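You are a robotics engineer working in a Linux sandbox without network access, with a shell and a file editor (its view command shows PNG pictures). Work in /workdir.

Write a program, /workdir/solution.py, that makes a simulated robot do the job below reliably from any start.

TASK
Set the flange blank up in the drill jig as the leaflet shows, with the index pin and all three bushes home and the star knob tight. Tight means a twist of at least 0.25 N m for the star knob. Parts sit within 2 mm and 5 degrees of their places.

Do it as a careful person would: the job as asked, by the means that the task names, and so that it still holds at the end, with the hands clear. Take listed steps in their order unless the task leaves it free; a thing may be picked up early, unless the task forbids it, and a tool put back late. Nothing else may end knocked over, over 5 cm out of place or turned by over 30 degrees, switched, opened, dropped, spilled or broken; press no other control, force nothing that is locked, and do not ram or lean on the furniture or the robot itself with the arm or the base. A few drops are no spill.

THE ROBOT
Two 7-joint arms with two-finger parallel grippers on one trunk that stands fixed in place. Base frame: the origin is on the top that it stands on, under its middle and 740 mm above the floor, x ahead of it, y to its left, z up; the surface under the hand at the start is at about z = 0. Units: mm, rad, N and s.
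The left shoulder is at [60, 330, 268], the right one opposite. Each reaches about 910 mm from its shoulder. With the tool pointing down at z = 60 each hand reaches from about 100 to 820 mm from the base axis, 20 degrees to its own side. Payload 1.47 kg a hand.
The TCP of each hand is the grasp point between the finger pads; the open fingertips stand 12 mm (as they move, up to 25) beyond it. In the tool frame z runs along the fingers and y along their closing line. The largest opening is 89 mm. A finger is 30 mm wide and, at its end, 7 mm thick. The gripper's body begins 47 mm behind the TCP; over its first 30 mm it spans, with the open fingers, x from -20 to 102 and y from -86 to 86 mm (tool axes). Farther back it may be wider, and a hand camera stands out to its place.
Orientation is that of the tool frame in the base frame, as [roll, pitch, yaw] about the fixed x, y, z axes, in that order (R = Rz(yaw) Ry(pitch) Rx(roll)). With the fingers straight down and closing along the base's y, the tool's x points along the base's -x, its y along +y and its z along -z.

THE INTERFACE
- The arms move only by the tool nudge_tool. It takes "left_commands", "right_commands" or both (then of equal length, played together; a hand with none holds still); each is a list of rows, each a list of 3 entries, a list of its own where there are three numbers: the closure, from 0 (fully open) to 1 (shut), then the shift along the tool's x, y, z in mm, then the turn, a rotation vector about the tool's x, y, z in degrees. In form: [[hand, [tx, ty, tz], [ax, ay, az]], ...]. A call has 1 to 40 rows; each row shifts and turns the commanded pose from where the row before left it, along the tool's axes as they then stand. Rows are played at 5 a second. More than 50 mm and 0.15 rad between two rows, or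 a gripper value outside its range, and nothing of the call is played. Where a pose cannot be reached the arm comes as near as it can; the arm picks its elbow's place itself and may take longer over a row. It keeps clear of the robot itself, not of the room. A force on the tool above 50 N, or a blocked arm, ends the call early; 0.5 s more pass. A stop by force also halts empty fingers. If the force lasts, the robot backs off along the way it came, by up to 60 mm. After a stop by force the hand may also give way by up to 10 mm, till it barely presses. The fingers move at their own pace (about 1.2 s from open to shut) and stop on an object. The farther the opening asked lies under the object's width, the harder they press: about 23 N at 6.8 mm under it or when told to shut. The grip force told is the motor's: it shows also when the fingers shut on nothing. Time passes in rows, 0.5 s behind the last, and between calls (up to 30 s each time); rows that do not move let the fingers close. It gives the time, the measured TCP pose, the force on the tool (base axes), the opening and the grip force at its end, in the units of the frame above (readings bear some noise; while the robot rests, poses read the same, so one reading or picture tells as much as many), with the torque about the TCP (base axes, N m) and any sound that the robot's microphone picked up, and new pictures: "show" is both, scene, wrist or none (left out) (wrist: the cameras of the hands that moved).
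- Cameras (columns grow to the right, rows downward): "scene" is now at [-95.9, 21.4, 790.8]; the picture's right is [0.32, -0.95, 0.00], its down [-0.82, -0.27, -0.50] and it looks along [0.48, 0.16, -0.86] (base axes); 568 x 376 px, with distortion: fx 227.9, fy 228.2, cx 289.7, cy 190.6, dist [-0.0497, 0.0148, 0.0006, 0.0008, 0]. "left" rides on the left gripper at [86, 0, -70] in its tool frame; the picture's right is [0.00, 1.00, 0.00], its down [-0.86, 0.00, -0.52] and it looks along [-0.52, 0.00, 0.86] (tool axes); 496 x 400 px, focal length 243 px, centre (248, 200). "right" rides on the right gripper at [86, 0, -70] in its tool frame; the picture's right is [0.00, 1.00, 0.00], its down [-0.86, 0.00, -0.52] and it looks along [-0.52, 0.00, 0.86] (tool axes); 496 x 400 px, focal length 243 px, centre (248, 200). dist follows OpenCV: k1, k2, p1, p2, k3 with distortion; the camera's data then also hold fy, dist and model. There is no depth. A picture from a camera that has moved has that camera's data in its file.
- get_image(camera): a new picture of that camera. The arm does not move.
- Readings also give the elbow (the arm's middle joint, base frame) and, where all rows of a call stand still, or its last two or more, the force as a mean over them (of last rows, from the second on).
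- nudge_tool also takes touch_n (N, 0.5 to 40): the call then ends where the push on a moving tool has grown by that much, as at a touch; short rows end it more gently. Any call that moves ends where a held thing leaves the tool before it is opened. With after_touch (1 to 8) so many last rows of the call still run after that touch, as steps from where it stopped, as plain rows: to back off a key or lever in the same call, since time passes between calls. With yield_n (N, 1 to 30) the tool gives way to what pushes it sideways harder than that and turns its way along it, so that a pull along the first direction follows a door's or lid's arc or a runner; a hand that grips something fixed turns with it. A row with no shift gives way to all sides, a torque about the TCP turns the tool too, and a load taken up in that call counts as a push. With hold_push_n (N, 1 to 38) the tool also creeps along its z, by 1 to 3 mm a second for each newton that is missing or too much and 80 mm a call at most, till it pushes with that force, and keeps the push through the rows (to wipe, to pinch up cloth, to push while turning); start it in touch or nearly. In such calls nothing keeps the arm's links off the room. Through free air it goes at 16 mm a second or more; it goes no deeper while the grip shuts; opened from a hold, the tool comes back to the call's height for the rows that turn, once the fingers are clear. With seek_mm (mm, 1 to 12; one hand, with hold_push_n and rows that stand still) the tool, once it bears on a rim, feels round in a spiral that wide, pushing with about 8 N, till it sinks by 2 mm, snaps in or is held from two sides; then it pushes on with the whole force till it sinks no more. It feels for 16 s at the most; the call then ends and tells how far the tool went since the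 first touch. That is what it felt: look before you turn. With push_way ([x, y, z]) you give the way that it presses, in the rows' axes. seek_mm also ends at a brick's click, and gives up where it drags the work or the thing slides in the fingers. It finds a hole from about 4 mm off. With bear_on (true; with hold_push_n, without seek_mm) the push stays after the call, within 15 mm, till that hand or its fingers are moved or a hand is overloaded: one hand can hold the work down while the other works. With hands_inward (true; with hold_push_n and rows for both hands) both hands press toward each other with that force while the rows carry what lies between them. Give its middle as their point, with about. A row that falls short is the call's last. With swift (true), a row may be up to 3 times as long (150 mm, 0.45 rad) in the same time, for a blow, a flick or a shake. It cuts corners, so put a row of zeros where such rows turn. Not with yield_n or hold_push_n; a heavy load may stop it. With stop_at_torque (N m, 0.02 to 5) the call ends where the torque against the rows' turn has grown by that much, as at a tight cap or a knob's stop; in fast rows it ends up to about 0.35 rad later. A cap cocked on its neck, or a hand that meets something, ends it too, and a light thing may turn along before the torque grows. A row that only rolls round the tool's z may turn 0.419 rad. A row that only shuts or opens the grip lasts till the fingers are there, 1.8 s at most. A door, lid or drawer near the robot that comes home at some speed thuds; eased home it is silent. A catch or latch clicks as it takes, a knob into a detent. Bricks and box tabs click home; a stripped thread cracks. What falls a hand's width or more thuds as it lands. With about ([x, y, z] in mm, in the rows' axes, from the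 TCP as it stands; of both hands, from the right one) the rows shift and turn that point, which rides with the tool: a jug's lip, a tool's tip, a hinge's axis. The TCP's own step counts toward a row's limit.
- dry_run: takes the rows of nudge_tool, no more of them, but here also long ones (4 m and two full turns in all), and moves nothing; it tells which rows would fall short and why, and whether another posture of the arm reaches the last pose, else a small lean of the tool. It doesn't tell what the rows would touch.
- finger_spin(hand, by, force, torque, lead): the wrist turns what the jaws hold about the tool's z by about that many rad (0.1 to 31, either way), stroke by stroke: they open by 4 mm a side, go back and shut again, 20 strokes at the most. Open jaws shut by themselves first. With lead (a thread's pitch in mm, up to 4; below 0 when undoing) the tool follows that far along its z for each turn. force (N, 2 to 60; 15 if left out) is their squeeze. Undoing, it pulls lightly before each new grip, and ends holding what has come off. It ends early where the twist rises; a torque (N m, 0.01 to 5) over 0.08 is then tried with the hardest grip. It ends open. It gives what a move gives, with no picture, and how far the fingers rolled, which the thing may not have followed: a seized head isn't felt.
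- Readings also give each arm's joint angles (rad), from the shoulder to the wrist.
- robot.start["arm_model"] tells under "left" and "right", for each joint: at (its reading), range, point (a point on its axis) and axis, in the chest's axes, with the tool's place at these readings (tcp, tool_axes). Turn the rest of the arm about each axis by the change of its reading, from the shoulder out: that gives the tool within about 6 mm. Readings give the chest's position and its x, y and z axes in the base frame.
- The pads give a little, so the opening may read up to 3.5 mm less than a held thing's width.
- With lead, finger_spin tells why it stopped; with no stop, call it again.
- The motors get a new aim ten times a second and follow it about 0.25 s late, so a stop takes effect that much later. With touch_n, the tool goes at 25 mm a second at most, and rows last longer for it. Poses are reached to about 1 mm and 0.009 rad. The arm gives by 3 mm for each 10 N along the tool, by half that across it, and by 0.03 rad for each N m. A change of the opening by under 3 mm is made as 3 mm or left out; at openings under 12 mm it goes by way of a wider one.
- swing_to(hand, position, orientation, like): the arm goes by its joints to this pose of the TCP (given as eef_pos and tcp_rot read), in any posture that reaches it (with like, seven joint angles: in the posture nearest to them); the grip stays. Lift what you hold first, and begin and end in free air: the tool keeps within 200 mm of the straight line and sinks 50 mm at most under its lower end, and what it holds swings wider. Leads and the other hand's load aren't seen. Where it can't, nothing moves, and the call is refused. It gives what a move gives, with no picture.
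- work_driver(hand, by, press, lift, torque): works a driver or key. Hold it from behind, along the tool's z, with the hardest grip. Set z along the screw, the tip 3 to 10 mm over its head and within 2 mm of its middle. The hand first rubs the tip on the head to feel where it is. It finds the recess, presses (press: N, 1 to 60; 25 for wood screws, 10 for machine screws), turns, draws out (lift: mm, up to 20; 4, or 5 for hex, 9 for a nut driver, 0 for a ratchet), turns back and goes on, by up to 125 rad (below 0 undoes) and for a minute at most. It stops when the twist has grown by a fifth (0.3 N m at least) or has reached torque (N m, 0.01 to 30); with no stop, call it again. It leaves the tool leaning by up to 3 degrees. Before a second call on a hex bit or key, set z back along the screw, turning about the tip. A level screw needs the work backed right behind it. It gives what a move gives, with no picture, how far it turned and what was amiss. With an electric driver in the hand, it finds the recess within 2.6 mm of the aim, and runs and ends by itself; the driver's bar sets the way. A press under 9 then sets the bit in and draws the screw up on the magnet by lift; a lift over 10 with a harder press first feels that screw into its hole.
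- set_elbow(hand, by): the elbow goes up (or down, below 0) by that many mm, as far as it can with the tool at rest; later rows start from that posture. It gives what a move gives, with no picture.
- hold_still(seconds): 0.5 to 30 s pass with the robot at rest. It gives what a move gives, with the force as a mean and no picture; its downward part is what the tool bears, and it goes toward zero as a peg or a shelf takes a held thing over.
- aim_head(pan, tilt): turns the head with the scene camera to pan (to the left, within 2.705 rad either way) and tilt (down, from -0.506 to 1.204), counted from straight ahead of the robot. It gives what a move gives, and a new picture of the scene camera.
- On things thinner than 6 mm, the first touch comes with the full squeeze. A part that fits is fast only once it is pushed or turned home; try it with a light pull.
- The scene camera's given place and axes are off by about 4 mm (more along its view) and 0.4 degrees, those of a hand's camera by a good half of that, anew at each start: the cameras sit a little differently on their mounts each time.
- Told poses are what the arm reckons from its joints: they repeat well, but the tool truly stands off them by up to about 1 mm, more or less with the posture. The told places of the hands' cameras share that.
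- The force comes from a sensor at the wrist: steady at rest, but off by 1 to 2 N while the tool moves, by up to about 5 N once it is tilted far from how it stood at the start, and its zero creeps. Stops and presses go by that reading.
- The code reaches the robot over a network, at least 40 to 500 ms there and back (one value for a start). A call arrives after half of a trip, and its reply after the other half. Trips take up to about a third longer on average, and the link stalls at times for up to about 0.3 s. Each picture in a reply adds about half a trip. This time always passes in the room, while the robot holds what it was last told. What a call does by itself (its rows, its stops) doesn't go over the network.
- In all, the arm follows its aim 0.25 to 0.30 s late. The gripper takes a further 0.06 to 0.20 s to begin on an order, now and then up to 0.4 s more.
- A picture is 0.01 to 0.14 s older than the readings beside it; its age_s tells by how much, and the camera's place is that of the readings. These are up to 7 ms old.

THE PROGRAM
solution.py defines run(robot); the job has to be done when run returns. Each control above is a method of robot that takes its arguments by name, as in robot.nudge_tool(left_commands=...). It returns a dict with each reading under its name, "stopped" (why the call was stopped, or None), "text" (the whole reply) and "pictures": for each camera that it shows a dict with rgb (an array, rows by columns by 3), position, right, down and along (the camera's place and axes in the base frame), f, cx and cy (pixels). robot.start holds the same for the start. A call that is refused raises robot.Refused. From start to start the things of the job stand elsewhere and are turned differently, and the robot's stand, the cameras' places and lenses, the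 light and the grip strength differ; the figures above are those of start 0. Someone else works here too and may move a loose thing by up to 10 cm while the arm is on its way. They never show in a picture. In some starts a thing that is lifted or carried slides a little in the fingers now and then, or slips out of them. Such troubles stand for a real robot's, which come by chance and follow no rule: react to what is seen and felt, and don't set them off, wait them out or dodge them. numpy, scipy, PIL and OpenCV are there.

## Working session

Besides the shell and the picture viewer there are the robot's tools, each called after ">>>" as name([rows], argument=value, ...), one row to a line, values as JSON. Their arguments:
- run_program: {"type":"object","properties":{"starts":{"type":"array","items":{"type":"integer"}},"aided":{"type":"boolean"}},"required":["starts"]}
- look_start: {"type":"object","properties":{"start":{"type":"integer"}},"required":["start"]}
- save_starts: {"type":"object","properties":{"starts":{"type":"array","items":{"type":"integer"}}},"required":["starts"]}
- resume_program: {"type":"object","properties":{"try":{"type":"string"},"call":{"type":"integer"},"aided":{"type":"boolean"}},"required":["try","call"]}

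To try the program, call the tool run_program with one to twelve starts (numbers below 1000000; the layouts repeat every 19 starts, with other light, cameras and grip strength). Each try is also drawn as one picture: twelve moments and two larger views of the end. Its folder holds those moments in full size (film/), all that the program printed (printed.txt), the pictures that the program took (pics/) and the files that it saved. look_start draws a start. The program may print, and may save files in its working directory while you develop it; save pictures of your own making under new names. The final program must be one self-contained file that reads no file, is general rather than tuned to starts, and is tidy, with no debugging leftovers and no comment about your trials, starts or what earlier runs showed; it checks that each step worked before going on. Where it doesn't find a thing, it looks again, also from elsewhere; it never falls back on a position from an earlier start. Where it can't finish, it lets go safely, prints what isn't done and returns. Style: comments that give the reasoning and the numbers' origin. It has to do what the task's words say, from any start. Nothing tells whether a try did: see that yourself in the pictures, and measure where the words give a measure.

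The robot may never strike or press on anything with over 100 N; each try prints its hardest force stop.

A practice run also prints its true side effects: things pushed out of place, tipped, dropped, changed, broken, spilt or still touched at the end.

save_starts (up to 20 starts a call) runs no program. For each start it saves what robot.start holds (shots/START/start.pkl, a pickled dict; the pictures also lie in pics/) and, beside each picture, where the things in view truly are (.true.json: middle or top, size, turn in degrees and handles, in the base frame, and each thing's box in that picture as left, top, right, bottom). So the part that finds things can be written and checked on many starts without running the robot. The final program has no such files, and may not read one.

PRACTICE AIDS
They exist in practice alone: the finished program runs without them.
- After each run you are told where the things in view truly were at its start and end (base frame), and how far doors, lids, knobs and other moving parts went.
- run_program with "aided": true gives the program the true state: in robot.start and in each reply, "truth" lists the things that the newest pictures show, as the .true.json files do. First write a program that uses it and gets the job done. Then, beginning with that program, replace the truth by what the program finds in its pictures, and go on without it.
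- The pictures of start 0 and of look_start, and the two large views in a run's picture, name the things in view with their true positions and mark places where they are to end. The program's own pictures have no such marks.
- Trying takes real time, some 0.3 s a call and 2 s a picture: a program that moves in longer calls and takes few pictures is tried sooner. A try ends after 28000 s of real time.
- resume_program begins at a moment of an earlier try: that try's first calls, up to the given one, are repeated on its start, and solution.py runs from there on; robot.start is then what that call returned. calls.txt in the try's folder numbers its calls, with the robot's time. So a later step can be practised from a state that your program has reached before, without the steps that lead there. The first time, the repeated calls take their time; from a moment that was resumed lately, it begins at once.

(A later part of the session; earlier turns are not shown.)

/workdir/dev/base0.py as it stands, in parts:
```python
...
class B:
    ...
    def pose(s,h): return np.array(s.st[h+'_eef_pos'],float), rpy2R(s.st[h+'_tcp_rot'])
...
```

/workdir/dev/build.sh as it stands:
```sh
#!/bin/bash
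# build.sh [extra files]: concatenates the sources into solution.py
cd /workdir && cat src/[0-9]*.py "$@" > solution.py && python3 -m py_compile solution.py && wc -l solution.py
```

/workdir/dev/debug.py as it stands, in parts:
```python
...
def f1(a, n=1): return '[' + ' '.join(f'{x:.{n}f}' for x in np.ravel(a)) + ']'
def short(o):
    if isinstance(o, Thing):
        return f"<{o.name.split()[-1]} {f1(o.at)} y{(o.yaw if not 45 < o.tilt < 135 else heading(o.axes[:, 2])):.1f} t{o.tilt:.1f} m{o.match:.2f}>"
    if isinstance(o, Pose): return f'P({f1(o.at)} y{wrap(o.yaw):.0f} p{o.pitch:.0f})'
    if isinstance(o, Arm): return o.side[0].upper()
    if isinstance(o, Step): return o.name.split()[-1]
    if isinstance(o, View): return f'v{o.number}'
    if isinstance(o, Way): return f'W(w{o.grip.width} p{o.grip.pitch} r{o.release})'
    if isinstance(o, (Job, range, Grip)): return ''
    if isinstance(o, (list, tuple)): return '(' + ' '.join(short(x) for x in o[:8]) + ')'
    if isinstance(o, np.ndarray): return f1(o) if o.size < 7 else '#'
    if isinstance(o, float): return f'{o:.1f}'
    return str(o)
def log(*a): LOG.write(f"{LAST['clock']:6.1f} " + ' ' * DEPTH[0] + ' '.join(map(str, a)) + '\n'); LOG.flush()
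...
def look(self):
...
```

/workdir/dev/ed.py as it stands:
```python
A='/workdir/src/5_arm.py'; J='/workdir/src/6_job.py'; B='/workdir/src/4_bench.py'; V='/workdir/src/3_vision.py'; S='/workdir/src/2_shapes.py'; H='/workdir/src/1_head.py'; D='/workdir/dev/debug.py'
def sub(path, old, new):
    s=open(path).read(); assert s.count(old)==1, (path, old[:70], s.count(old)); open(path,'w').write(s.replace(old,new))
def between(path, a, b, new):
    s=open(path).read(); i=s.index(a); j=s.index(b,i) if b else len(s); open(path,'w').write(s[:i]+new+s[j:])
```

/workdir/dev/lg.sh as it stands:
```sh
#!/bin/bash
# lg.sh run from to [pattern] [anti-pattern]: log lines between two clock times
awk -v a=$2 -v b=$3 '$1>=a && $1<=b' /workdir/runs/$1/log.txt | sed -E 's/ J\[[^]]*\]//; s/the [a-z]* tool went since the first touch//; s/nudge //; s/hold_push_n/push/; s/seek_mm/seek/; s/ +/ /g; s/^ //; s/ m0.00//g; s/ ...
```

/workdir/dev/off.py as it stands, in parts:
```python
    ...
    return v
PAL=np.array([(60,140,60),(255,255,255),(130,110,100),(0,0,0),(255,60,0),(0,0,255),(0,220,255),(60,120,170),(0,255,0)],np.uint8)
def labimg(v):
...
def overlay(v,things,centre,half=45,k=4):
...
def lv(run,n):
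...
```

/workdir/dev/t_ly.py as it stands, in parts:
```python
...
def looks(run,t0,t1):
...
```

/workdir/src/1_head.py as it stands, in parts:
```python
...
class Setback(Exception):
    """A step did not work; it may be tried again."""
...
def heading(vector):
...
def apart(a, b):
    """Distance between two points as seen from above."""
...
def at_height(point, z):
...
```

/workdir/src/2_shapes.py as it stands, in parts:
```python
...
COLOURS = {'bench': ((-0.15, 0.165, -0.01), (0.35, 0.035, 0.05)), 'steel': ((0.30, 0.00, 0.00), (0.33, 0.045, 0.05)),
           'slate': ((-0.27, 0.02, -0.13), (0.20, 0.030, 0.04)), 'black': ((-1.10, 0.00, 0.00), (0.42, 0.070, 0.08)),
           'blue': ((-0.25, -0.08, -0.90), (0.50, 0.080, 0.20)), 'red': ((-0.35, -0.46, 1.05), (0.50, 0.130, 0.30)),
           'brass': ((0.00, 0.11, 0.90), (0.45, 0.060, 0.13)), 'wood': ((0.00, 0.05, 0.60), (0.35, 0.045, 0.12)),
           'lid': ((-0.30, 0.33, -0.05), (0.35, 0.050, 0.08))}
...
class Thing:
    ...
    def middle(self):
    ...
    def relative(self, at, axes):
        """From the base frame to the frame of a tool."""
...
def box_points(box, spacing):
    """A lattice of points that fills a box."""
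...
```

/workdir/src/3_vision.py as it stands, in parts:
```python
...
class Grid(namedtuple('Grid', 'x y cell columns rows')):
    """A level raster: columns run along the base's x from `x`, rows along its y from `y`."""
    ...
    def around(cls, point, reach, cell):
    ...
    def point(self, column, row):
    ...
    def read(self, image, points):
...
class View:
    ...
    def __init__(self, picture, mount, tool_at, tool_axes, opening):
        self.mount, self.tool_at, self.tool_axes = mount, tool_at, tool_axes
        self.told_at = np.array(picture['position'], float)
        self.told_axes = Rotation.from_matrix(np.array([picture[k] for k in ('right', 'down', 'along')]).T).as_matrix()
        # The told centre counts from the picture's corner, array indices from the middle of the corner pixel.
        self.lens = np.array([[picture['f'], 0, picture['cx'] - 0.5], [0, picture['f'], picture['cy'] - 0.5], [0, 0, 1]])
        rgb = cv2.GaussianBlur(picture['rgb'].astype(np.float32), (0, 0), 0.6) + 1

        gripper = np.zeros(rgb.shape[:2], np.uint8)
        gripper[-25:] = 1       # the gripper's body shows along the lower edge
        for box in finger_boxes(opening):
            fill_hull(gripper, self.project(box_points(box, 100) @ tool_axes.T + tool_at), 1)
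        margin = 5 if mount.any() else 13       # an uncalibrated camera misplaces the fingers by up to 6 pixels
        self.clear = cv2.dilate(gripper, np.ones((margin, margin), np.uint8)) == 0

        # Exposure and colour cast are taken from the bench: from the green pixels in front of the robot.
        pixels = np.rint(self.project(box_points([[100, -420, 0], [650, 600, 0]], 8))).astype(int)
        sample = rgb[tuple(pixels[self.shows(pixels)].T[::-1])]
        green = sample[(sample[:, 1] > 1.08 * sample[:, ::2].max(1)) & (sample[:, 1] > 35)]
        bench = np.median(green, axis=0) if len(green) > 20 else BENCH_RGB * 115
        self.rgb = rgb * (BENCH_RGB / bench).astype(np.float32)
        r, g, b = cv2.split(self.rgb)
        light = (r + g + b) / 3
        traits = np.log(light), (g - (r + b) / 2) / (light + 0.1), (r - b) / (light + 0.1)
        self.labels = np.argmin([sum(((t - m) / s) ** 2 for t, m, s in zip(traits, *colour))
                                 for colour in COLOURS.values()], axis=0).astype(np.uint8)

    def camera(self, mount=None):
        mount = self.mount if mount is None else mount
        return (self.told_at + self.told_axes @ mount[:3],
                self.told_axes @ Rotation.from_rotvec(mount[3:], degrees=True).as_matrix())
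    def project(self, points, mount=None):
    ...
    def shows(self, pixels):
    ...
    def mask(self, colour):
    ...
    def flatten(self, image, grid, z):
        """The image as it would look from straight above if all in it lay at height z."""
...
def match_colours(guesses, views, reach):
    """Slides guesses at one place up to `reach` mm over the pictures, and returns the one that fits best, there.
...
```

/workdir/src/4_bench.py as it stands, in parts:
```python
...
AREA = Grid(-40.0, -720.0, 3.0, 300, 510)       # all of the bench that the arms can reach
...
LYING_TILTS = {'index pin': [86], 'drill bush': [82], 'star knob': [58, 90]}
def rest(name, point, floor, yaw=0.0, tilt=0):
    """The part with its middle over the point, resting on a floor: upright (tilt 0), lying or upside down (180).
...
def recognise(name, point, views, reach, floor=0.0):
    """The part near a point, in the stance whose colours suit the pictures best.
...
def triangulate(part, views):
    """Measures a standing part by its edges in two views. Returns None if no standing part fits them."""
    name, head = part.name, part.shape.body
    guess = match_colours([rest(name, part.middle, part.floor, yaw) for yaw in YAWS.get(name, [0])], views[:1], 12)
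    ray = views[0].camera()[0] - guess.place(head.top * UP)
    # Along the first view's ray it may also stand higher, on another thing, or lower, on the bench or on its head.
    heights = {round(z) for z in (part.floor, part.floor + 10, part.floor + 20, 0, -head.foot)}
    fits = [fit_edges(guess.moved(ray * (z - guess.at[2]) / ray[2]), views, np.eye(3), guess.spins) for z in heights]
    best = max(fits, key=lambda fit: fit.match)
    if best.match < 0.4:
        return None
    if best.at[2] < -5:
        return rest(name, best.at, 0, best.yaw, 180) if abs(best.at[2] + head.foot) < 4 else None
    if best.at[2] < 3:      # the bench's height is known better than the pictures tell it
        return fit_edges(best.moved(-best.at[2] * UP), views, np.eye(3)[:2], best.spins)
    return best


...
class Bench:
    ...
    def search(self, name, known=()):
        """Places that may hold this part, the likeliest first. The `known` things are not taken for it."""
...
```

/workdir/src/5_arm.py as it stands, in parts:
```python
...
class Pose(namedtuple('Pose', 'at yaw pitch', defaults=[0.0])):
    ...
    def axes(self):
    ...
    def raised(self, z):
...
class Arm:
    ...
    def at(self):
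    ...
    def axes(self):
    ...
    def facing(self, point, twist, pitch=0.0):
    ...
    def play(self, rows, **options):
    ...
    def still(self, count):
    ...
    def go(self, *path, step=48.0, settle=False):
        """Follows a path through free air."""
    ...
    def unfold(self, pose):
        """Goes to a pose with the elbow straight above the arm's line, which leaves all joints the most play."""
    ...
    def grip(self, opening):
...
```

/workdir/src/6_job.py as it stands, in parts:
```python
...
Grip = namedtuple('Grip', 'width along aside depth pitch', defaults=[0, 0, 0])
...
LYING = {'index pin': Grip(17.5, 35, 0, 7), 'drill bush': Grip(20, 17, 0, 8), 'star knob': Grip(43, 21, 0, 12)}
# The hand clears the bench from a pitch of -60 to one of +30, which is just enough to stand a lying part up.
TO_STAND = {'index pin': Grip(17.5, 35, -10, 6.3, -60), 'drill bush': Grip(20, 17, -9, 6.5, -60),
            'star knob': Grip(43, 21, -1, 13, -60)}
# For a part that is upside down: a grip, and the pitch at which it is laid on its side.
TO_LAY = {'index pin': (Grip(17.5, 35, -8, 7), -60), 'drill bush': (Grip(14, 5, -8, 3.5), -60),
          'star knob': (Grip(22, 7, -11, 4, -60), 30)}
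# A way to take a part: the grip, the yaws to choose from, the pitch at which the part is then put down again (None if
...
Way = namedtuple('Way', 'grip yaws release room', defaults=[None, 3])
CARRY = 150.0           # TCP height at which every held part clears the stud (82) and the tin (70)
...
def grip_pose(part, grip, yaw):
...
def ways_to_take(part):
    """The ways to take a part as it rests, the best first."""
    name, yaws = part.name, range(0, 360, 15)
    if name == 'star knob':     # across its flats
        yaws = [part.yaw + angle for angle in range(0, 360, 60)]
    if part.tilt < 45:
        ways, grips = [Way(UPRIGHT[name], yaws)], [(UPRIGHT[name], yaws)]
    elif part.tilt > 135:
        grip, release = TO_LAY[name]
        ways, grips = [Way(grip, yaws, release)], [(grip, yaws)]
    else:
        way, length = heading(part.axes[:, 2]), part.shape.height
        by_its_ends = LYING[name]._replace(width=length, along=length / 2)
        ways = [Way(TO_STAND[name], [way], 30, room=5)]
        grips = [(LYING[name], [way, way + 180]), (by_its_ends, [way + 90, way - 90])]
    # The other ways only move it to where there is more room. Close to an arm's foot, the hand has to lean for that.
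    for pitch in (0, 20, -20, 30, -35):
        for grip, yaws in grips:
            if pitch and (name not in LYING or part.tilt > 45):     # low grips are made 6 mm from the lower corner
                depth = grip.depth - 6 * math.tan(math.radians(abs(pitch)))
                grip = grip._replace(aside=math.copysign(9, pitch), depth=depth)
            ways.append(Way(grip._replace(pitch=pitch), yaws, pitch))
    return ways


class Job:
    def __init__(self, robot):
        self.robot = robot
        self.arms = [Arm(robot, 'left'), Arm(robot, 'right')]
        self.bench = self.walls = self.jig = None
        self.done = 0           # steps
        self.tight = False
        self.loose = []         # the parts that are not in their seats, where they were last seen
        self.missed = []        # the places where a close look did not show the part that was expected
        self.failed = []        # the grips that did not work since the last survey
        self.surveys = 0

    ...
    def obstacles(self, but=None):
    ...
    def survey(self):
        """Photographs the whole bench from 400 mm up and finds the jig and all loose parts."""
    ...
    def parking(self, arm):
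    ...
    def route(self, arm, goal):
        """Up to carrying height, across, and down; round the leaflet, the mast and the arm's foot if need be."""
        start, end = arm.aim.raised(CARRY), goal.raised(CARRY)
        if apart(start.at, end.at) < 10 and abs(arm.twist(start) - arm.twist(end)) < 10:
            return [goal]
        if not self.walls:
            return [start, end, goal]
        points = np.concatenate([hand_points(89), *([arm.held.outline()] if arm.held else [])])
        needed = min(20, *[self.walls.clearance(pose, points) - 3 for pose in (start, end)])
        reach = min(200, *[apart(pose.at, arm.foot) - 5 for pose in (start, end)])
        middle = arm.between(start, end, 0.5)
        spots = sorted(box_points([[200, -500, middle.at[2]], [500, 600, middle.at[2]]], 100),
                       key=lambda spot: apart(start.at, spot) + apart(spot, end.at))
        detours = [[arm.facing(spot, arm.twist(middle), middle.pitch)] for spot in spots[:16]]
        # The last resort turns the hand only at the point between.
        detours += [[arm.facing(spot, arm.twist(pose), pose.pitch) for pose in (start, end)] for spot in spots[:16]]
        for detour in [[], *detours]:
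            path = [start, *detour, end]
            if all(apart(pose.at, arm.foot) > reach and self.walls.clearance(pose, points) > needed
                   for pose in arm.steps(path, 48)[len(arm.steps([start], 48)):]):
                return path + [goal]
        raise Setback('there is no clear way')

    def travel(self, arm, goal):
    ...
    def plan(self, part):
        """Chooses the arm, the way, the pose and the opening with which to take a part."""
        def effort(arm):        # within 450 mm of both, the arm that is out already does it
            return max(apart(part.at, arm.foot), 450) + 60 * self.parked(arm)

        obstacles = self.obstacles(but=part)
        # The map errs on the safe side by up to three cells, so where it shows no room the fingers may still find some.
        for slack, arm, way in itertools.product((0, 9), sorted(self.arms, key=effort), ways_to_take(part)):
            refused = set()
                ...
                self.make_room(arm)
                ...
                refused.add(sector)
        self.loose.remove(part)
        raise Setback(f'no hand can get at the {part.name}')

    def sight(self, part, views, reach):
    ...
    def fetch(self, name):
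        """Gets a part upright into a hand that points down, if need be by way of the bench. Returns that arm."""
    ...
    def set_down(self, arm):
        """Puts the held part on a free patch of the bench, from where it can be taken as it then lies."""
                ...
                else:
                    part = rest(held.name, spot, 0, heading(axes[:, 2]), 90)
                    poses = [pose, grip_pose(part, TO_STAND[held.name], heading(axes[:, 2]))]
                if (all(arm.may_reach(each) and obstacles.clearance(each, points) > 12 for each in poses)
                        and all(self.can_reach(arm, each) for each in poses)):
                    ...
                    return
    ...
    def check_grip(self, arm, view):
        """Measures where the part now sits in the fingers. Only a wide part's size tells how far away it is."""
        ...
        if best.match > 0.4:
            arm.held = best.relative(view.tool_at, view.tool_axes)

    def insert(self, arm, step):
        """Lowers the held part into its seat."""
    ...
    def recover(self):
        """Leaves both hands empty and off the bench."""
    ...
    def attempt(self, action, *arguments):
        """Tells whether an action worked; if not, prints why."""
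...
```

```bash
cd /workdir && python3 - <<'E'
exec(open('/workdir/dev/ed.py').read())
between(J,"# The hand clears the bench from","# For a part that is upside down",'''# The hand clears the bench from a pitch of -60 to one of +30, which is just enough to stand a lying part up.
TO_STAND = {'index pin': Grip(17.5, 35, -10, 6), 'drill bush': Grip(20, 17, -9, 6.5), 'star knob': Grip(43, 21, -1, 11)}
''')
sub(J,"ways = [Way(TO_STAND[name], [way], 30, room=5)]","ways = [Way(TO_STAND[name]._replace(pitch=-15 - part.tilt / 2), [way], -15 + part.tilt / 2, room=5)]")
sub(J,'''                    part = rest(held.name, spot, 0, heading(axes[:, 2]), 90)
                    poses = [pose, grip_pose(part, TO_STAND[held.name], heading(axes[:, 2]))]
''','''                    part = rest(held.name, spot, 0, heading(axes[:, 2]), LYING_TILTS[held.name][0])
                    poses = [pose, grip_pose(part, ways_to_take(part)[0].grip, heading(axes[:, 2]))]
''')
sub(J,'''        for detour in [[], *detours]:
''','''        # A hand that leans far over sweeps wide as it turns, so it stands up for the way.
        level = [[pose._replace(pitch=0) for pose in (start, end)]] * (min(start.pitch, end.pitch) < -40)
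        for detour in [*level, [], *detours]:
''')
sub(J,"* (min(start.pitch, end.pitch) < -40)","if min(start.pitch, end.pitch) < -40 else []")
sub(J,'''        self.loose.remove(part)
        raise Setback(f'no hand''','''        self.loose.remove(part)
        self.missed.append(part.middle)
        raise Setback(f'no hand''')
sub(J,"# the places where a close look did not show the part that was expected","# the places where a part was expected, but could not be seen or reached")
sub(D,"{o.grip.pitch} r{o.release})'","{o.grip.pitch:.0f} r{o.release and round(o.release)})'")
E
cat > dev/drop.py <<'E'

def run(robot):
    job = Job(robot); rng = np.random.default_rng(int(abs(robot.start['left_eef_pos'][0]) * 10))
    for arm in job.arms: arm.unfold(job.parking(arm))
    names = DROPS[int(robot.start['right_eef_pos'][0] * 10) % 2 if len(DROPS) > 1 else 0]
    def get(name): job.recover(); job.arm = job.fetch(name)
    for i, (name, pitch, z) in enumerate(names):
        log('#### ROUND', i, name)
        for rep in range(2):
            if not any(job.attempt(get, name) for _ in range(4)): log('#### FAILED'); print('FAILED', name); break
            arm = job.arm
            try:
                arm.go(arm.aim.raised(CARRY)); v = arm.look(); job.check_grip(arm, v)
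                if rep or (i + 1 < len(names) and names[i + 1][0] == name and False): job.set_down(arm); break
                obst = job.obstacles()
                spots = [s for s in box_points([[260, -300, 0], [520, 480, 0]], 30) if AREA.read(obst.gaps, s)[0] > 70 and 300 < apart(s, arm.foot) < 520]
                spot = spots[rng.integers(len(spots))]
                job.travel(arm, arm.facing(at_height(spot, z), 30 if pitch < 0 else 200, pitch))
                arm.held = None; arm.grip(80); arm.play(arm.still(5)); log('#### DROPPED', f1(spot))
                job.loose = [p for p in job.loose if p.name != name]
                if name == 'drill bush':
                    job.survey(); job.loose = [p for p in job.loose if p.name != name or apart(p.at, spot) < 100]
            except Setback as e: log('#### EXC', e); job.loose = []
    log('END'); print('clock', LAST['clock'])
DROPS = [[('star knob', 0, 130), ('index pin', 0, 130), ('star knob', -60, 120), ('index pin', -40, 100), ('drill bush', -50, 110), ('star knob', -30, 140)]]
E
dev/build.sh dev/debug.py dev/drop.py
```

```text
1423 solution.py
```

>>> run_program(starts=[60,59], aided=true)

```text
start 60: the program crashed; ended at 196 s after 118 calls; force stops 0; side effects: dj pin is still touched; picture: runs/020_start60/film.png
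truly, at the start (base frame, mm): flange blank middle [244.0, 172.0, 15.0], turned 121.0 degrees; jig plate middle [392.0, 365.0, 13.0], turned 111.0 degrees; drill bush middle [311.0, -47.0, 12.0], turned -56.0 degrees; drill bush middle [285.0, -109.0, 12.0], turned 124.0 degrees; drill bush middle [479.0, 44.0, 12.0], turned 148.0 degrees; index pin middle [414.0, -83.0, 22.0], turned -179.0 degrees; clamp washer middle [260.0, -168.0, 5.0], turned -107.0 degrees; star knob middle [561.0, -253.0, 14.0], turned 21.0 degrees; bush block middle [460.0, -220.0, 11.0], turned -90.0 degrees; flange jig leaflet middle [670.0, 52.0, 133.0], turned -92.0 degrees
truly, at the end (base frame, mm): flange blank middle [244.0, 172.0, 15.0], turned 121.0 degrees; jig plate middle [392.0, 365.0, 13.0], turned 111.0 degrees; drill bush middle [311.0, -47.0, 12.0], turned -56.0 degrees; drill bush middle [285.0, -109.0, 12.0], turned 124.0 degrees; drill bush middle [479.0, 44.0, 12.0], turned 148.0 degrees; index pin middle [415.0, -83.0, 117.0], turned -179.0 degrees; clamp washer middle [260.0, -168.0, 5.0], turned -107.0 degrees; star knob middle [360.0, -280.0, 14.0], turned 129.0 degrees; bush block middle [460.0, -220.0, 11.0], turned -90.0 degrees; flange jig leaflet middle [670.0, 52.0, 133.0], turned -92.0 degrees
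Traceback (most recent call last):
  File "solution.py", line 1415, in run
    spot = spots[rng.integers(len(spots))]
                 ~~~~~~~~~~~~^^^^^^^^^^^^
  File "numpy/random/_generator.pyx", line 677, in numpy.random._generator.Generator.integers
  File "numpy/random/_bounded_integers.pyx", line 1334, in numpy.random._bounded_integers._rand_int64
ValueError: high <= 0

start 59: the program crashed; ended at 288 s after 168 calls; force stops 0; side effects: dj pin is still touched; picture: runs/020_start59/film.png
truly, at the start (base frame, mm): flange blank middle [483.0, 303.0, 15.0], turned 93.0 degrees; jig plate middle [439.0, 103.0, 13.0], turned -79.0 degrees; drill bush middle [598.0, -333.0, 12.0], turned -132.0 degrees; drill bush middle [466.0, -160.0, 12.0], turned 113.0 degrees; drill bush middle [471.0, -110.0, 12.0], turned 54.0 degrees; clamp washer middle [330.0, -323.0, 5.0], turned 155.0 degrees; star knob middle [247.0, -145.0, 14.0], turned -83.0 degrees; flange jig leaflet middle [653.0, -16.0, 133.0], turned -94.0 degrees; bush block middle [460.0, -320.0, 11.0], turned -90.0 degrees
truly, at the end (base frame, mm): flange blank middle [483.0, 303.0, 15.0], turned 93.0 degrees; jig plate middle [439.0, 103.0, 13.0], turned -79.0 degrees; drill bush middle [466.0, -160.0, 12.0], turned 113.0 degrees; drill bush middle [471.0, -110.0, 12.0], turned 54.0 degrees; index pin middle [279.0, -480.0, 119.0], turned -131.0 degrees; clamp washer middle [330.0, -323.0, 5.0], turned 155.0 degrees; star knob middle [322.0, 120.0, 14.0], turned -9.0 degrees; bush block middle [460.0, -320.0, 11.0], turned -90.0 degrees; sealed tin middle [700.0, -580.0, 35.0], turned -102.0 degrees
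Setback: the fingers did not get the star knob.
Traceback (most recent call last):
  File "solution.py", line 1415, in run
    spot = spots[rng.integers(len(spots))]
                 ~~~~~~~~~~~~^^^^^^^^^^^^
  File "numpy/random/_generator.pyx", line 677, in numpy.random._generator.Generator.integers
  File "numpy/random/_bounded_integers.pyx", line 1334, in numpy.random._bounded_integers._rand_int64
ValueError: high <= 0
```

```bash
cd /workdir && python3 - <<'E'
exec(open('/workdir/dev/ed.py').read())
sub('dev/drop.py',"spots = [s for s in box_points([[260, -300, 0], [520, 480, 0]], 30) if AREA.read(obst.gaps, s)[0] > 70 and 300 < apart(s, arm.foot) < 520]","spots = sorted([s for s in box_points([[260, -420, 0], [540, 520, 0]], 30) if 280 < apart(s, arm.foot) < 540], key=lambda s: -AREA.read(obst.gaps, s)[0])[:8]")
E
cat > dev/dl.sh <<'E'
#!/bin/bash
W=${W:-150} N=${N:-60} /workdir/dev/lg.sh $1 ${2:-0} ${3:-9999} 'plan|sight|####|!!|check_grip|SLIP' | sed -E 's/\| STOP.*/STOP/; s/P\(\[[^]]*\] //; s/= //; s/ cpu[0-9.]+//; s/tcp \[[^]]*\]//; s/([0-9])\.[0-9]([] ])/\1\2/g'
E
chmod +x dev/dl.sh; dev/dl.sh 020_start60 60; echo; dev/dl.sh 020_start59 60
```

```text
64 check_grip <knob [0 0 36] y-59 t179.8>  TRUE [561 -253 128] y21 t0 
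69 #### DROPPED [346 -210 0]
103 plan (R W(w43 p20 r20) y-176 p20) 55) 
115 sight <knob [393 -288 19] y0 t90 m0.65> TRUE [407 -288 16] y-94 t60 
117 sight <knob [394 -283 19] y-12 t90 m0.60> TRUE [407 -288 16] y-94 t60 
117 plan (R W(w43 p20 r20) y168 p20) 65) 
120 sight <knob [393 -289 19] y4 t90 m0.65> TRUE [407 -288 16] y-94 t60 
123 sight <knob [393 -288 19] y0 t90 m0.59> TRUE [407 -288 16] y-94 t60 
138 plan (R W(w43 p-44 r14) y-126 p-44) 65) 
146 sight <knob [366 -268 9] y-120 t58 m0.65> TRUE [360 -280 16] y141 t60 
149 sight <knob [367 -270 9] y-124 t58 m0.67> TRUE [360 -280 16] y141 t60 
163 plan (R W(w39 p0 rNone) y-156 p0) 61.5) 
166 sight <knob [345 -274 9] y-24 t58 m0.80> TRUE [360 -281 14] y140 t0 
168 sight <knob [360 -281 0] y20 m0.65> TRUE [360 -281 14] y140 t0 
176 check_grip <knob [0 0 37] y1 t179.9>  TRUE [360 -281 128] y140 t0 
181 #### ROUND 1 index pin
183 plan (R W(w17 p0 rNone) y-75 p0) 39.5) 
187 sight <pin [415 -84 0] m0.74> TRUE [414 -83 22] y-179 t0 
189 sight <pin [415 -83 0] m0.96> TRUE [414 -83 22] y-179 t0 
195 check_grip <pin [-0 0 54] y104 t179.7>  TRUE [415 -83 117] y-179 t1 

66 check_grip <knob [0 -0 37] y-59 t179.6>  TRUE [248 -145 127] y-83 t0 
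73 #### DROPPED [260 90 0]
109 plan (R W(w28 p0 r0) y-74 p0) 40) 
116 sight <knob [353 60 0] m0.64> TRUE [354 60 14] y-136 t180 
118 sight <knob [352 61 0] y50 m0.65> TRUE [354 60 14] y-136 t180 
118 plan (R W(w39 p0 rNone) y-70 p0) 61.5) 
121 sight <knob [353 60 0] m0.66> TRUE [354 60 14] y-136 t180 
123 sight <knob [352 61 0] y50 m0.67> TRUE [354 60 14] y-136 t180 
128 !! pick the fingers did not get the star knob
132 plan (R W(w39 p0 rNone) y110 p0) 61.5) 
139 sight <knob [340 59 9] y-24 t58 m0.73> TRUE [354 60 14] y-129 t180 
141 sight <knob [339 57 9] y-20 t58 m0.70> TRUE [354 60 14] y-129 t180 
141 plan (R W(w28 p-20 r-20) y-110 p-20) 50) 
147 sight <knob [339 61 9] y-8 t58 m0.72> TRUE [354 60 14] y-129 t180 
149 sight <knob [353 60 28] y-128 t180.0> TRUE [354 60 14] y-129 t180 
149 plan (R W(w22 p-60 r30) y111 p-60) 34) 
158 sight <knob [368 63 9] y-164 t58 m0.77> TRUE [354 60 14] y-129 t180 
160 sight <knob [354 60 28] y-128 t180.0> TRUE [354 60 14] y-129 t180 
184 plan (L W(w43 p-44 r14) y-120 p-44) 65) 
202 plan (L W(w43 p-44 r14) y-120 p-44) 65) 
207 sight <knob [320 135 19] y-124 t90 m0.81> TRUE [313 124 19] y-33 t90 
210 sight <knob [320 134 19] y-124 t90 m0.82> TRUE [313 124 19] y-33 t90 
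210 plan (L W(w43 p-60 r30) y-124 p-60) 65) 
212 sight <knob [318 134 19] y-120 t90 m0.77> TRUE [313 124 19] y-33 t90 
215 sight <knob [318 134 19] y-120 t90 m0.82> TRUE [313 124 19] y-33 t90 
231 plan (L W(w39 p0 rNone) y-114 p0) 61.5) 
234 sight <knob [303 113 9] y20 t58 m0.79> TRUE [321 120 14] y4 t0 
236 sight <knob [319 118 0] y4 m0.81> TRUE [321 120 14] y4 t0 
244 check_grip <knob [0 -0 36] y59 t179.8>  TRUE [321 120 127] y4 t0 
250 #### ROUND 1 index pin
256 plan (R W(w17 p20 r20) y90 p20) 39.5) 
264 sight <pin [212 -403 0] m0.62> TRUE [213 -402 22] y-141 t0 
266 sight <pin [212 -402 0] m0.92> TRUE [213 -402 22] y-141 t0 
277 plan (R W(w17 p0 rNone) y105 p0) 39.5) 
279 sight <pin [279 -480 0] m0.61> TRUE [279 -481 22] y-131 t0 
281 sight <pin [279 -480 0] m0.88> TRUE [279 -481 22] y-131 t0 
288 check_grip <pin [0 -0 53] y-74 t179.8>  TRUE [279 -480 119] y-131 t0 
```

```bash
cd /workdir && cat > dev/t_kn.py <<'E'
exec(open('/workdir/dev/t_ly.py').read().split("if __name__")[0])
def knob(v): return [t for t in v.truth if t['name']=='star knob'][0]
if __name__=='__main__':
  rows=[]
  for run,ts in (('020_start59',(116,118,149,210,234,236)),('020_start60',(115,117,146,149,166,168))):
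    top=[];bot=[]
    for t in ts:
        v=lv(run,looks(run,t-.1,t+1)[0]); c=knob(v)['centre']; h=54 if v.tool_at[2]<120 else 36; k=216//(2*h)
        top.append(overlay(v,[],c,h,k)); u=np.rint(v.project(np.array(c,float))).astype(int); L=np.pad(labimg(v),((100,100),(100,100),(0,0)))[u[1]+100-h:u[1]+100+h,u[0]+100-h:u[0]+100+h]; bot.append(cv2.resize(L,(216,216),interpolation=cv2.INTER_NEAREST))
    rows+=[np.hstack(top),np.hstack(bot)]
  cv2.imwrite('/workdir/pics/a.png',np.vstack(rows))
E
python3 dev/t_kn.py
```

```text
(no output)
```

View /workdir/pics/a.png

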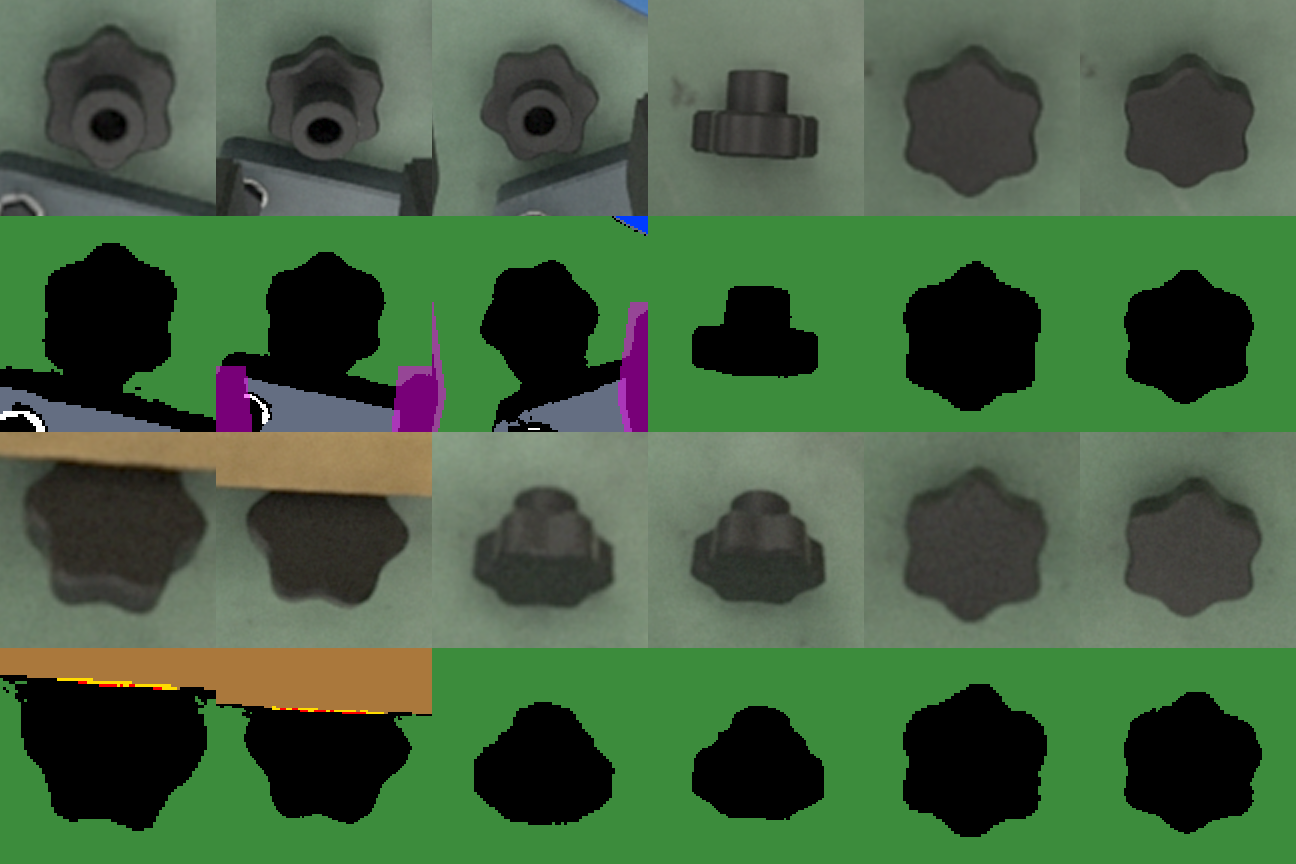

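```bash
cd /workdir && cat > dev/t_kn2.py <<'E'
exec(open('/workdir/dev/t_ly.py').read().split("if __name__")[0])
import os
from multiprocessing import Pool
cv2.setNumThreads(1)
def one(run):
    out=[];cur=None;sets=[];last=None
    for l in open(f'/workdir/runs/{run}/log.txt'):
        m=re.search(r'\. look v(\d+)',l)
        if m: last=int(m[1])
        if '> survey' in l: cur=[]
        elif '= survey' in l and cur: sets.append(cur); cur=None
        elif cur is not None and m: cur.append(last)
        elif '= sight <knob' in l: sets.append([last])
    for ns in [s for s in sets if len(s)>1][:2]+[s for s in sets if len(s)==1]:
        vs=[lv(run,n) for n in ns]; T=[t for v in vs for t in v.truth or [] if t['name']=='star knob']
        if not T: continue
        c=np.array(T[0]['centre'],float); vs=sorted((v for v in vs if v.shows(v.project(c))),key=lambda v:np.linalg.norm(v.camera()[0]-c))[:3]
        a=match_colours([rest('star knob',c,0,y) for y in range(0,60,10)],vs,10); b=match_colours([rest('star knob',c,0,y,t) for y in range(0,360,20) for t in (58,90)],vs,10)
        v=vs[0]; px=np.rint(v.project(box_points([[-9,-9,28],[9,9,28]],1)+at_height(c,0))).astype(int); s=v.rgb.sum(2)[px[:,1],px[:,0]]
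        out.append((T[0]['tilt'],'S' if len(ns)>1 else 'C',round(a.match,2),round(b.match,2),round(float(np.percentile(s,5)/np.median(s)),2)))
    return out
runs=[os.path.basename(r) for r in sorted(glob.glob('/workdir/runs/01[6-9]*')+glob.glob('/workdir/runs/02*')) if os.path.exists(r+'/log.txt')]
R=[x for o in Pool(2).map(one,runs) for x in o]
for key in sorted({(10*round(x[0]/10),x[1]) for x in R}):
    X=np.array([x[2:] for x in R if (10*round(x[0]/10),x[1])==key],float); print(key,len(X),'stand',np.percentile(X[:,0],[0,50,100]),'lying-stand',np.percentile(X[:,1]-X[:,0],[0,50,100]),'dark',np.percentile(X[:,2],[0,50,100]))
E
python3 dev/t_kn2.py 2>&1 | tail -12
```

```text
(0, 'C') 29 stand [-0.21  0.71  0.88] lying-stand [-0.15  0.06  0.13] dark [0.69 0.94 0.98]
(0, 'S') 24 stand [-0.62  0.73  0.84] lying-stand [-0.02  0.04  0.08] dark [0.61 0.97 0.98]
(60, 'C') 6 stand [0.48 0.5  0.54] lying-stand [0.01 0.13 0.18] dark [0.71 0.9  0.92]
(60, 'S') 1 stand [0.51 0.51 0.51] lying-stand [0.21 0.21 0.21] dark [0.64 0.64 0.64]
(90, 'C') 4 stand [0.29 0.31 0.41] lying-stand [0.41 0.47 0.53] dark [0.62 0.64 0.64]
(180, 'C') 10 stand [0.57 0.66 0.76] lying-stand [0.04 0.08 0.1 ] dark [0.05 0.1  0.37]
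(180, 'S') 1 stand [0.66 0.66 0.66] lying-stand [0.11 0.11 0.11] dark [0.45 0.45 0.45]
```

```bash
cd /workdir && python3 - <<'E'
exec(open('/workdir/dev/ed.py').read())
sub(V,'''axis=0).astype(np.uint8)

    def camera''','''axis=0).astype(np.uint8)
        # A deep shadow is as dark as the knob, but keeps more than half of the bench's greenness.
        self.labels[self.mask('black') & (cv2.blur(traits[1], (3, 3)) > 0.075)] = len(COLOURS)

    def camera''')
E
sed -i 's/(0,255,0)\],np.uint8)/(0,255,0),(20,70,20)],np.uint8)/' dev/off.py; python3 dev/t_kn2.py 2>&1 | tail -12
```

```text
(0, 'C') 29 stand [-0.26  0.43  0.6 ] lying-stand [-0.02  0.17  0.22] dark [0.69 0.94 0.98]
(0, 'S') 24 stand [-0.62  0.35  0.48] lying-stand [0.02 0.19 0.26] dark [0.61 0.97 0.98]
(60, 'C') 6 stand [-0.23  0.28  0.37] lying-stand [0.12 0.3  0.3 ] dark [0.71 0.9  0.92]
(60, 'S') 1 stand [0.12 0.12 0.12] lying-stand [0.25 0.25 0.25] dark [0.64 0.64 0.64]
(90, 'C') 4 stand [-0.04 -0.03  0.04] lying-stand [0.29 0.37 0.44] dark [0.62 0.64 0.64]
(180, 'C') 10 stand [0.19 0.36 0.54] lying-stand [0.12 0.22 0.34] dark [0.05 0.1  0.37]
(180, 'S') 1 stand [0.45 0.45 0.45] lying-stand [0.11 0.11 0.11] dark [0.45 0.45 0.45]
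```

```bash
cd /workdir && python3 - <<'E'
exec(open('/workdir/dev/ed.py').read())
between(V,"        # A deep shadow is as dark","\n    def camera","")
E
for r in 6.4 5.6; do sed -i -E "s/\* 14.5, [0-9.]+\) for i/* 14.5, $r) for i/" src/2_shapes.py; echo r=$r; python3 dev/t_kn2.py 2>&1 | sed 's/dark.*//'; done
```

```text
r=6.4
(0, 'C') 29 stand [-0.22  0.82  0.93] lying-stand [-0.11  0.03  0.14] 
(0, 'S') 24 stand [-0.63  0.82  0.87] lying-stand [-0.05  0.    0.06] 
(60, 'C') 6 stand [0.55 0.56 0.62] lying-stand [0.07 0.11 0.16] 
(60, 'S') 1 stand [0.57 0.57 0.57] lying-stand [0.17 0.17 0.17] 
(90, 'C') 4 stand [0.36 0.38 0.48] lying-stand [0.37 0.45 0.49] 
(180, 'C') 10 stand [0.65 0.7  0.79] lying-stand [0.01 0.05 0.08] 
(180, 'S') 1 stand [0.69 0.69 0.69] lying-stand [0.09 0.09 0.09] 
r=5.6
(0, 'C') 29 stand [-0.2   0.91  0.96] lying-stand [-0.06  0.    0.13] 
(0, 'S') 24 stand [-0.62  0.89  0.93] lying-stand [-0.07 -0.03  0.04] 
(60, 'C') 6 stand [0.59 0.61 0.71] lying-stand [0.07 0.11 0.12] 
(60, 'S') 1 stand [0.63 0.63 0.63] lying-stand [0.12 0.12 0.12] 
(90, 'C') 4 stand [0.42 0.45 0.54] lying-stand [0.33 0.39 0.45] 
(180, 'C') 10 stand [0.73 0.77 0.86] lying-stand [-0.05  0.    0.05] 
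(180, 'S') 1 stand [0.73 0.73 0.73] lying-stand [0.05 0.05 0.05] 
```

```bash
cd /workdir && sed -i -E "s/\* 14.5, [0-9.]+\) for i/* 14.5, 6) for i/" src/2_shapes.py && python3 - <<'E'
exec(open('/workdir/dev/ed.py').read())
sub(B,'''    if best.at[2] < -5:
''','''    if name == 'star knob':     # upside down it shows its hole, less than half as bright as the rest
        grid = Grid.around(best.at, 12, 1)
        light = views[-1].flatten(views[-1].rgb.sum(2), grid, head.top)
        hole = np.argwhere(light < 0.5 * np.median(light))
        if len(hole) > 25:      # square millimetres, of 70
            return rest(name, grid.point(*hole.mean(0)[::-1]), 0, best.yaw, 180)
    if best.at[2] < -5:
''')
sub('dev/t_kn2.py',"    return out\n","        if a.match<.4 and T[0]['tilt']<5: print(run,ns[0],c,a.match)\n    return out\n")
E
python3 dev/t_kn2.py | sed 's/dark.*//'; cat > dev/t_kn3.py <<'E'
exec(open('/workdir/dev/t_ly.py').read().split("if __name__")[0])
for run,ts in (('020_start59',((116,118),(121,123),(139,141),(147,149),(158,160),(207,210),(234,236))),('020_start60',((115,117),(120,123),(146,149),(166,168)))):
    for a,b in ts:
        vs=[lv(run,looks(run,t-.1,t+1)[0]) for t in (a,b)]; t=[t for t in vs[1].truth if t['name']=='star knob'][0]
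        p=recognise('star knob',np.array(t['centre'],float),vs[:1],40); q=triangulate(p,vs) or recognise('star knob',p.middle,vs,8)
        print(t['centre'],t['tilt'],'->',q.middle.round(),round(q.tilt),round(heading(q.axes[:,2])-t['yaw']),round(q.match,2))
E
python3 dev/t_kn3.py
```

```text
017_start25 63 [390. -50.  85.] -0.10961801085658528
017_start25 64 [390. -50.  85.] -0.18590375897705316
018_start38 52 [390. 150.  93.] -0.6135325291864474
(0, 'C') 29 stand [-0.19  0.87  0.95] lying-stand [-0.09  0.01  0.14] 
(0, 'S') 24 stand [-0.61  0.86  0.89] lying-stand [-0.06 -0.02  0.04] 
(60, 'C') 6 stand [0.57 0.58 0.68] lying-stand [0.03 0.11 0.14] 
(60, 'S') 1 stand [0.6 0.6 0.6] lying-stand [0.15 0.15 0.15] 
(90, 'C') 4 stand [0.39 0.42 0.51] lying-stand [0.35 0.42 0.48] 
(180, 'C') 10 stand [0.69 0.72 0.83] lying-stand [-0.06  0.04  0.06] 
(180, 'S') 1 stand [0.7 0.7 0.7] lying-stand [0.08 0.08 0.08] 
[354.0, 60.0, 14.0] 180 -> [351.  59.  14.] 180 181 0.0
[354.0, 60.0, 14.0] 180 -> [352.  58.  14.] 180 181 0.0
[354.0, 60.0, 14.0] 180 -> [356.  57.  14.] 180 180 0.0
[354.0, 60.0, 14.0] 180 -> [355.  62.  14.] 180 180 0.0
[354.0, 60.0, 14.0] 180 -> [355.  60.  14.] 180 180 0.0
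[313.0, 124.0, 19.0] 90 -> [312. 123.  19.] 90 -91 0.9
[321.0, 120.0, 14.0] 0 -> [319. 119.  14.] 0 -4 0.81
[407.0, -288.0, 16.0] 60 -> [ 406. -287.   19.] 90 82 0.68
[407.0, -288.0, 16.0] 60 -> [ 416. -288.   18.] 0 94 0.43
[360.0, -280.0, 16.0] 60 -> [ 361. -280.   17.] 58 -269 0.77
[360.0, -281.0, 14.0] 0 -> [ 361. -281.   14.] 0 -140 0.65
```

```bash
cd /workdir && python3 - <<'E'
exec(open('/workdir/dev/ed.py').read())
sub(B,"    if best.match < 0.4:\n","    if best.match < (0.4 if best.at[2] < 3 else 0.6):       # to stand on another thing is the rarer case\n")
sub(J,"Grip(22, 7, -11, 4, -60)","Grip(22, 6, -11, 6, -60)")
sub(J,"            arm.held = best.relative(view.tool_at, view.tool_axes)\n","            arm.held = best.relative(view.tool_at, view.tool_axes)\n        return round(best.match, 2)\n")
sub(D,"    if isinstance(o, float): return f'{o:.1f}'","    if isinstance(o, float): return f'{o:.2f}'")
sub('dev/drop.py',"DROPS = [[('star knob', 0, 130), ('index pin', 0, 130), ('star knob', -60, 120), ('index pin', -40, 100), ('drill bush', -50, 110), ('star knob', -30, 140)]]","DROPS = [[('index pin', 0, 130), ('drill bush', -50, 110), ('index pin', -60, 80), ('drill bush', -25, 130), ('star knob', -30, 110)]]")
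E
dev/build.sh dev/debug.py dev/drop.py
```

```text
1430 solution.py
```

>>> run_program(starts=[12,74], aided=true)

```text
start 12: the program ran to its end; ended at 1032 s after 592 calls; force stops 0; side effects: none; picture: runs/021_start12/film.png
truly, at the start (base frame, mm): flange blank middle [298.0, 191.0, 15.0], turned 10.0 degrees; jig plate middle [456.0, 239.0, 13.0], turned 90.0 degrees; drill bush middle [311.0, -136.0, 12.0], turned 9.0 degrees; drill bush middle [479.0, -408.0, 12.0], turned 73.0 degrees; drill bush middle [373.0, -193.0, 12.0], turned 151.0 degrees; index pin middle [325.0, -237.0, 22.0], turned -147.0 degrees; clamp washer middle [290.0, -27.0, 5.0], turned -37.0 degrees; star knob middle [484.0, -42.0, 14.0], turned -162.0 degrees; bush block middle [460.0, -220.0, 11.0], turned -90.0 degrees; flange jig leaflet middle [679.0, 50.0, 133.0], turned -90.0 degrees
truly, at the end (base frame, mm): flange blank middle [298.0, 191.0, 15.0], turned 10.0 degrees; jig plate middle [456.0, 239.0, 13.0], turned 90.0 degrees; drill bush middle [281.0, -156.0, 10.0], turned 78.0 degrees; drill bush middle [403.0, -431.0, 10.0], turned -82.0 degrees; drill bush middle [318.0, -479.0, 12.0], turned -21.0 degrees; index pin middle [357.0, -322.0, 22.0], turned -47.0 degrees; clamp washer middle [290.0, -27.0, 5.0], turned -37.0 degrees; star knob middle [519.0, -441.0, 14.0], turned 16.0 degrees; sealed tin middle [700.0, -480.0, 35.0], turned -102.0 degrees; bush block middle [460.0, -220.0, 11.0], turned -90.0 degrees
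Setback: the drill bush is not where it was.
Setback: the drill bush slipped out of the fingers.
Setback: the drill bush slipped out of the fingers.
Setback: the drill bush slipped out of the fingers.
Setback: the drill bush slipped out of the fingers.
clock 1031.7

start 74: the program ran to its end; ended at 717 s after 368 calls; force stops 0; side effects: none; picture: runs/021_start74/film.png
truly, at the start (base frame, mm): flange blank middle [542.0, 573.0, 15.0], turned 64.0 degrees; jig plate middle [353.0, 391.0, 13.0], turned 100.0 degrees; drill bush middle [517.0, 150.0, 12.0], turned -91.0 degrees; drill bush middle [284.0, -116.0, 12.0], turned -174.0 degrees; drill bush middle [560.0, -267.0, 12.0], turned -53.0 degrees; index pin middle [348.0, 30.0, 22.0], turned -42.0 degrees; clamp washer middle [218.0, 32.0, 5.0], turned 18.0 degrees; star knob middle [564.0, -164.0, 14.0], turned -92.0 degrees; bush block middle [460.0, -70.0, 11.0], turned -90.0 degrees; flange jig leaflet middle [653.0, 253.0, 133.0], turned -82.0 degrees
truly, at the end (base frame, mm): flange blank middle [542.0, 573.0, 15.0], turned 64.0 degrees; jig plate middle [353.0, 391.0, 13.0], turned 100.0 degrees; drill bush middle [517.0, 150.0, 12.0], turned -91.0 degrees; drill bush middle [319.0, -120.0, 12.0], turned 135.0 degrees; drill bush middle [399.0, -319.0, 12.0], turned 44.0 degrees; index pin middle [518.0, -320.0, 22.0], turned -70.0 degrees; clamp washer middle [218.0, 32.0, 5.0], turned 18.0 degrees; star knob middle [358.0, -195.0, 20.0], turned -150.0 degrees; bush block middle [460.0, -70.0, 11.0], turned -90.0 degrees; sealed tin middle [700.0, -330.0, 35.0], turned -102.0 degrees
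Setback: something is in the way of the fingers at the star knob.
clock 717.1
```

```bash
cd /workdir && ls && ls runs | tail -8 && wc -l src/*.py && cat dev/dl.sh
```

```text
__pycache__
dev
pics
runs
shots
solution.py
src
start0
019_start58
019_start59
019_start60
019_start74
020_start59
020_start60
021_start12
021_start74
   49 src/1_head.py
  192 src/2_shapes.py
  236 src/3_vision.py
  162 src/4_bench.py
  190 src/5_arm.py
  496 src/6_job.py
 1325 total
#!/bin/bash
W=${W:-150} N=${N:-60} /workdir/dev/lg.sh $1 ${2:-0} ${3:-9999} 'plan|sight|####|!!|check_grip|SLIP' | sed -E 's/\| STOP.*/STOP/; s/P\(\[[^]]*\] //; s/= //; s/ cpu[0-9.]+//; s/tcp \[[^]]*\]//; s/([0-9])\.[0-9]([] ])/\1\2/g'
```

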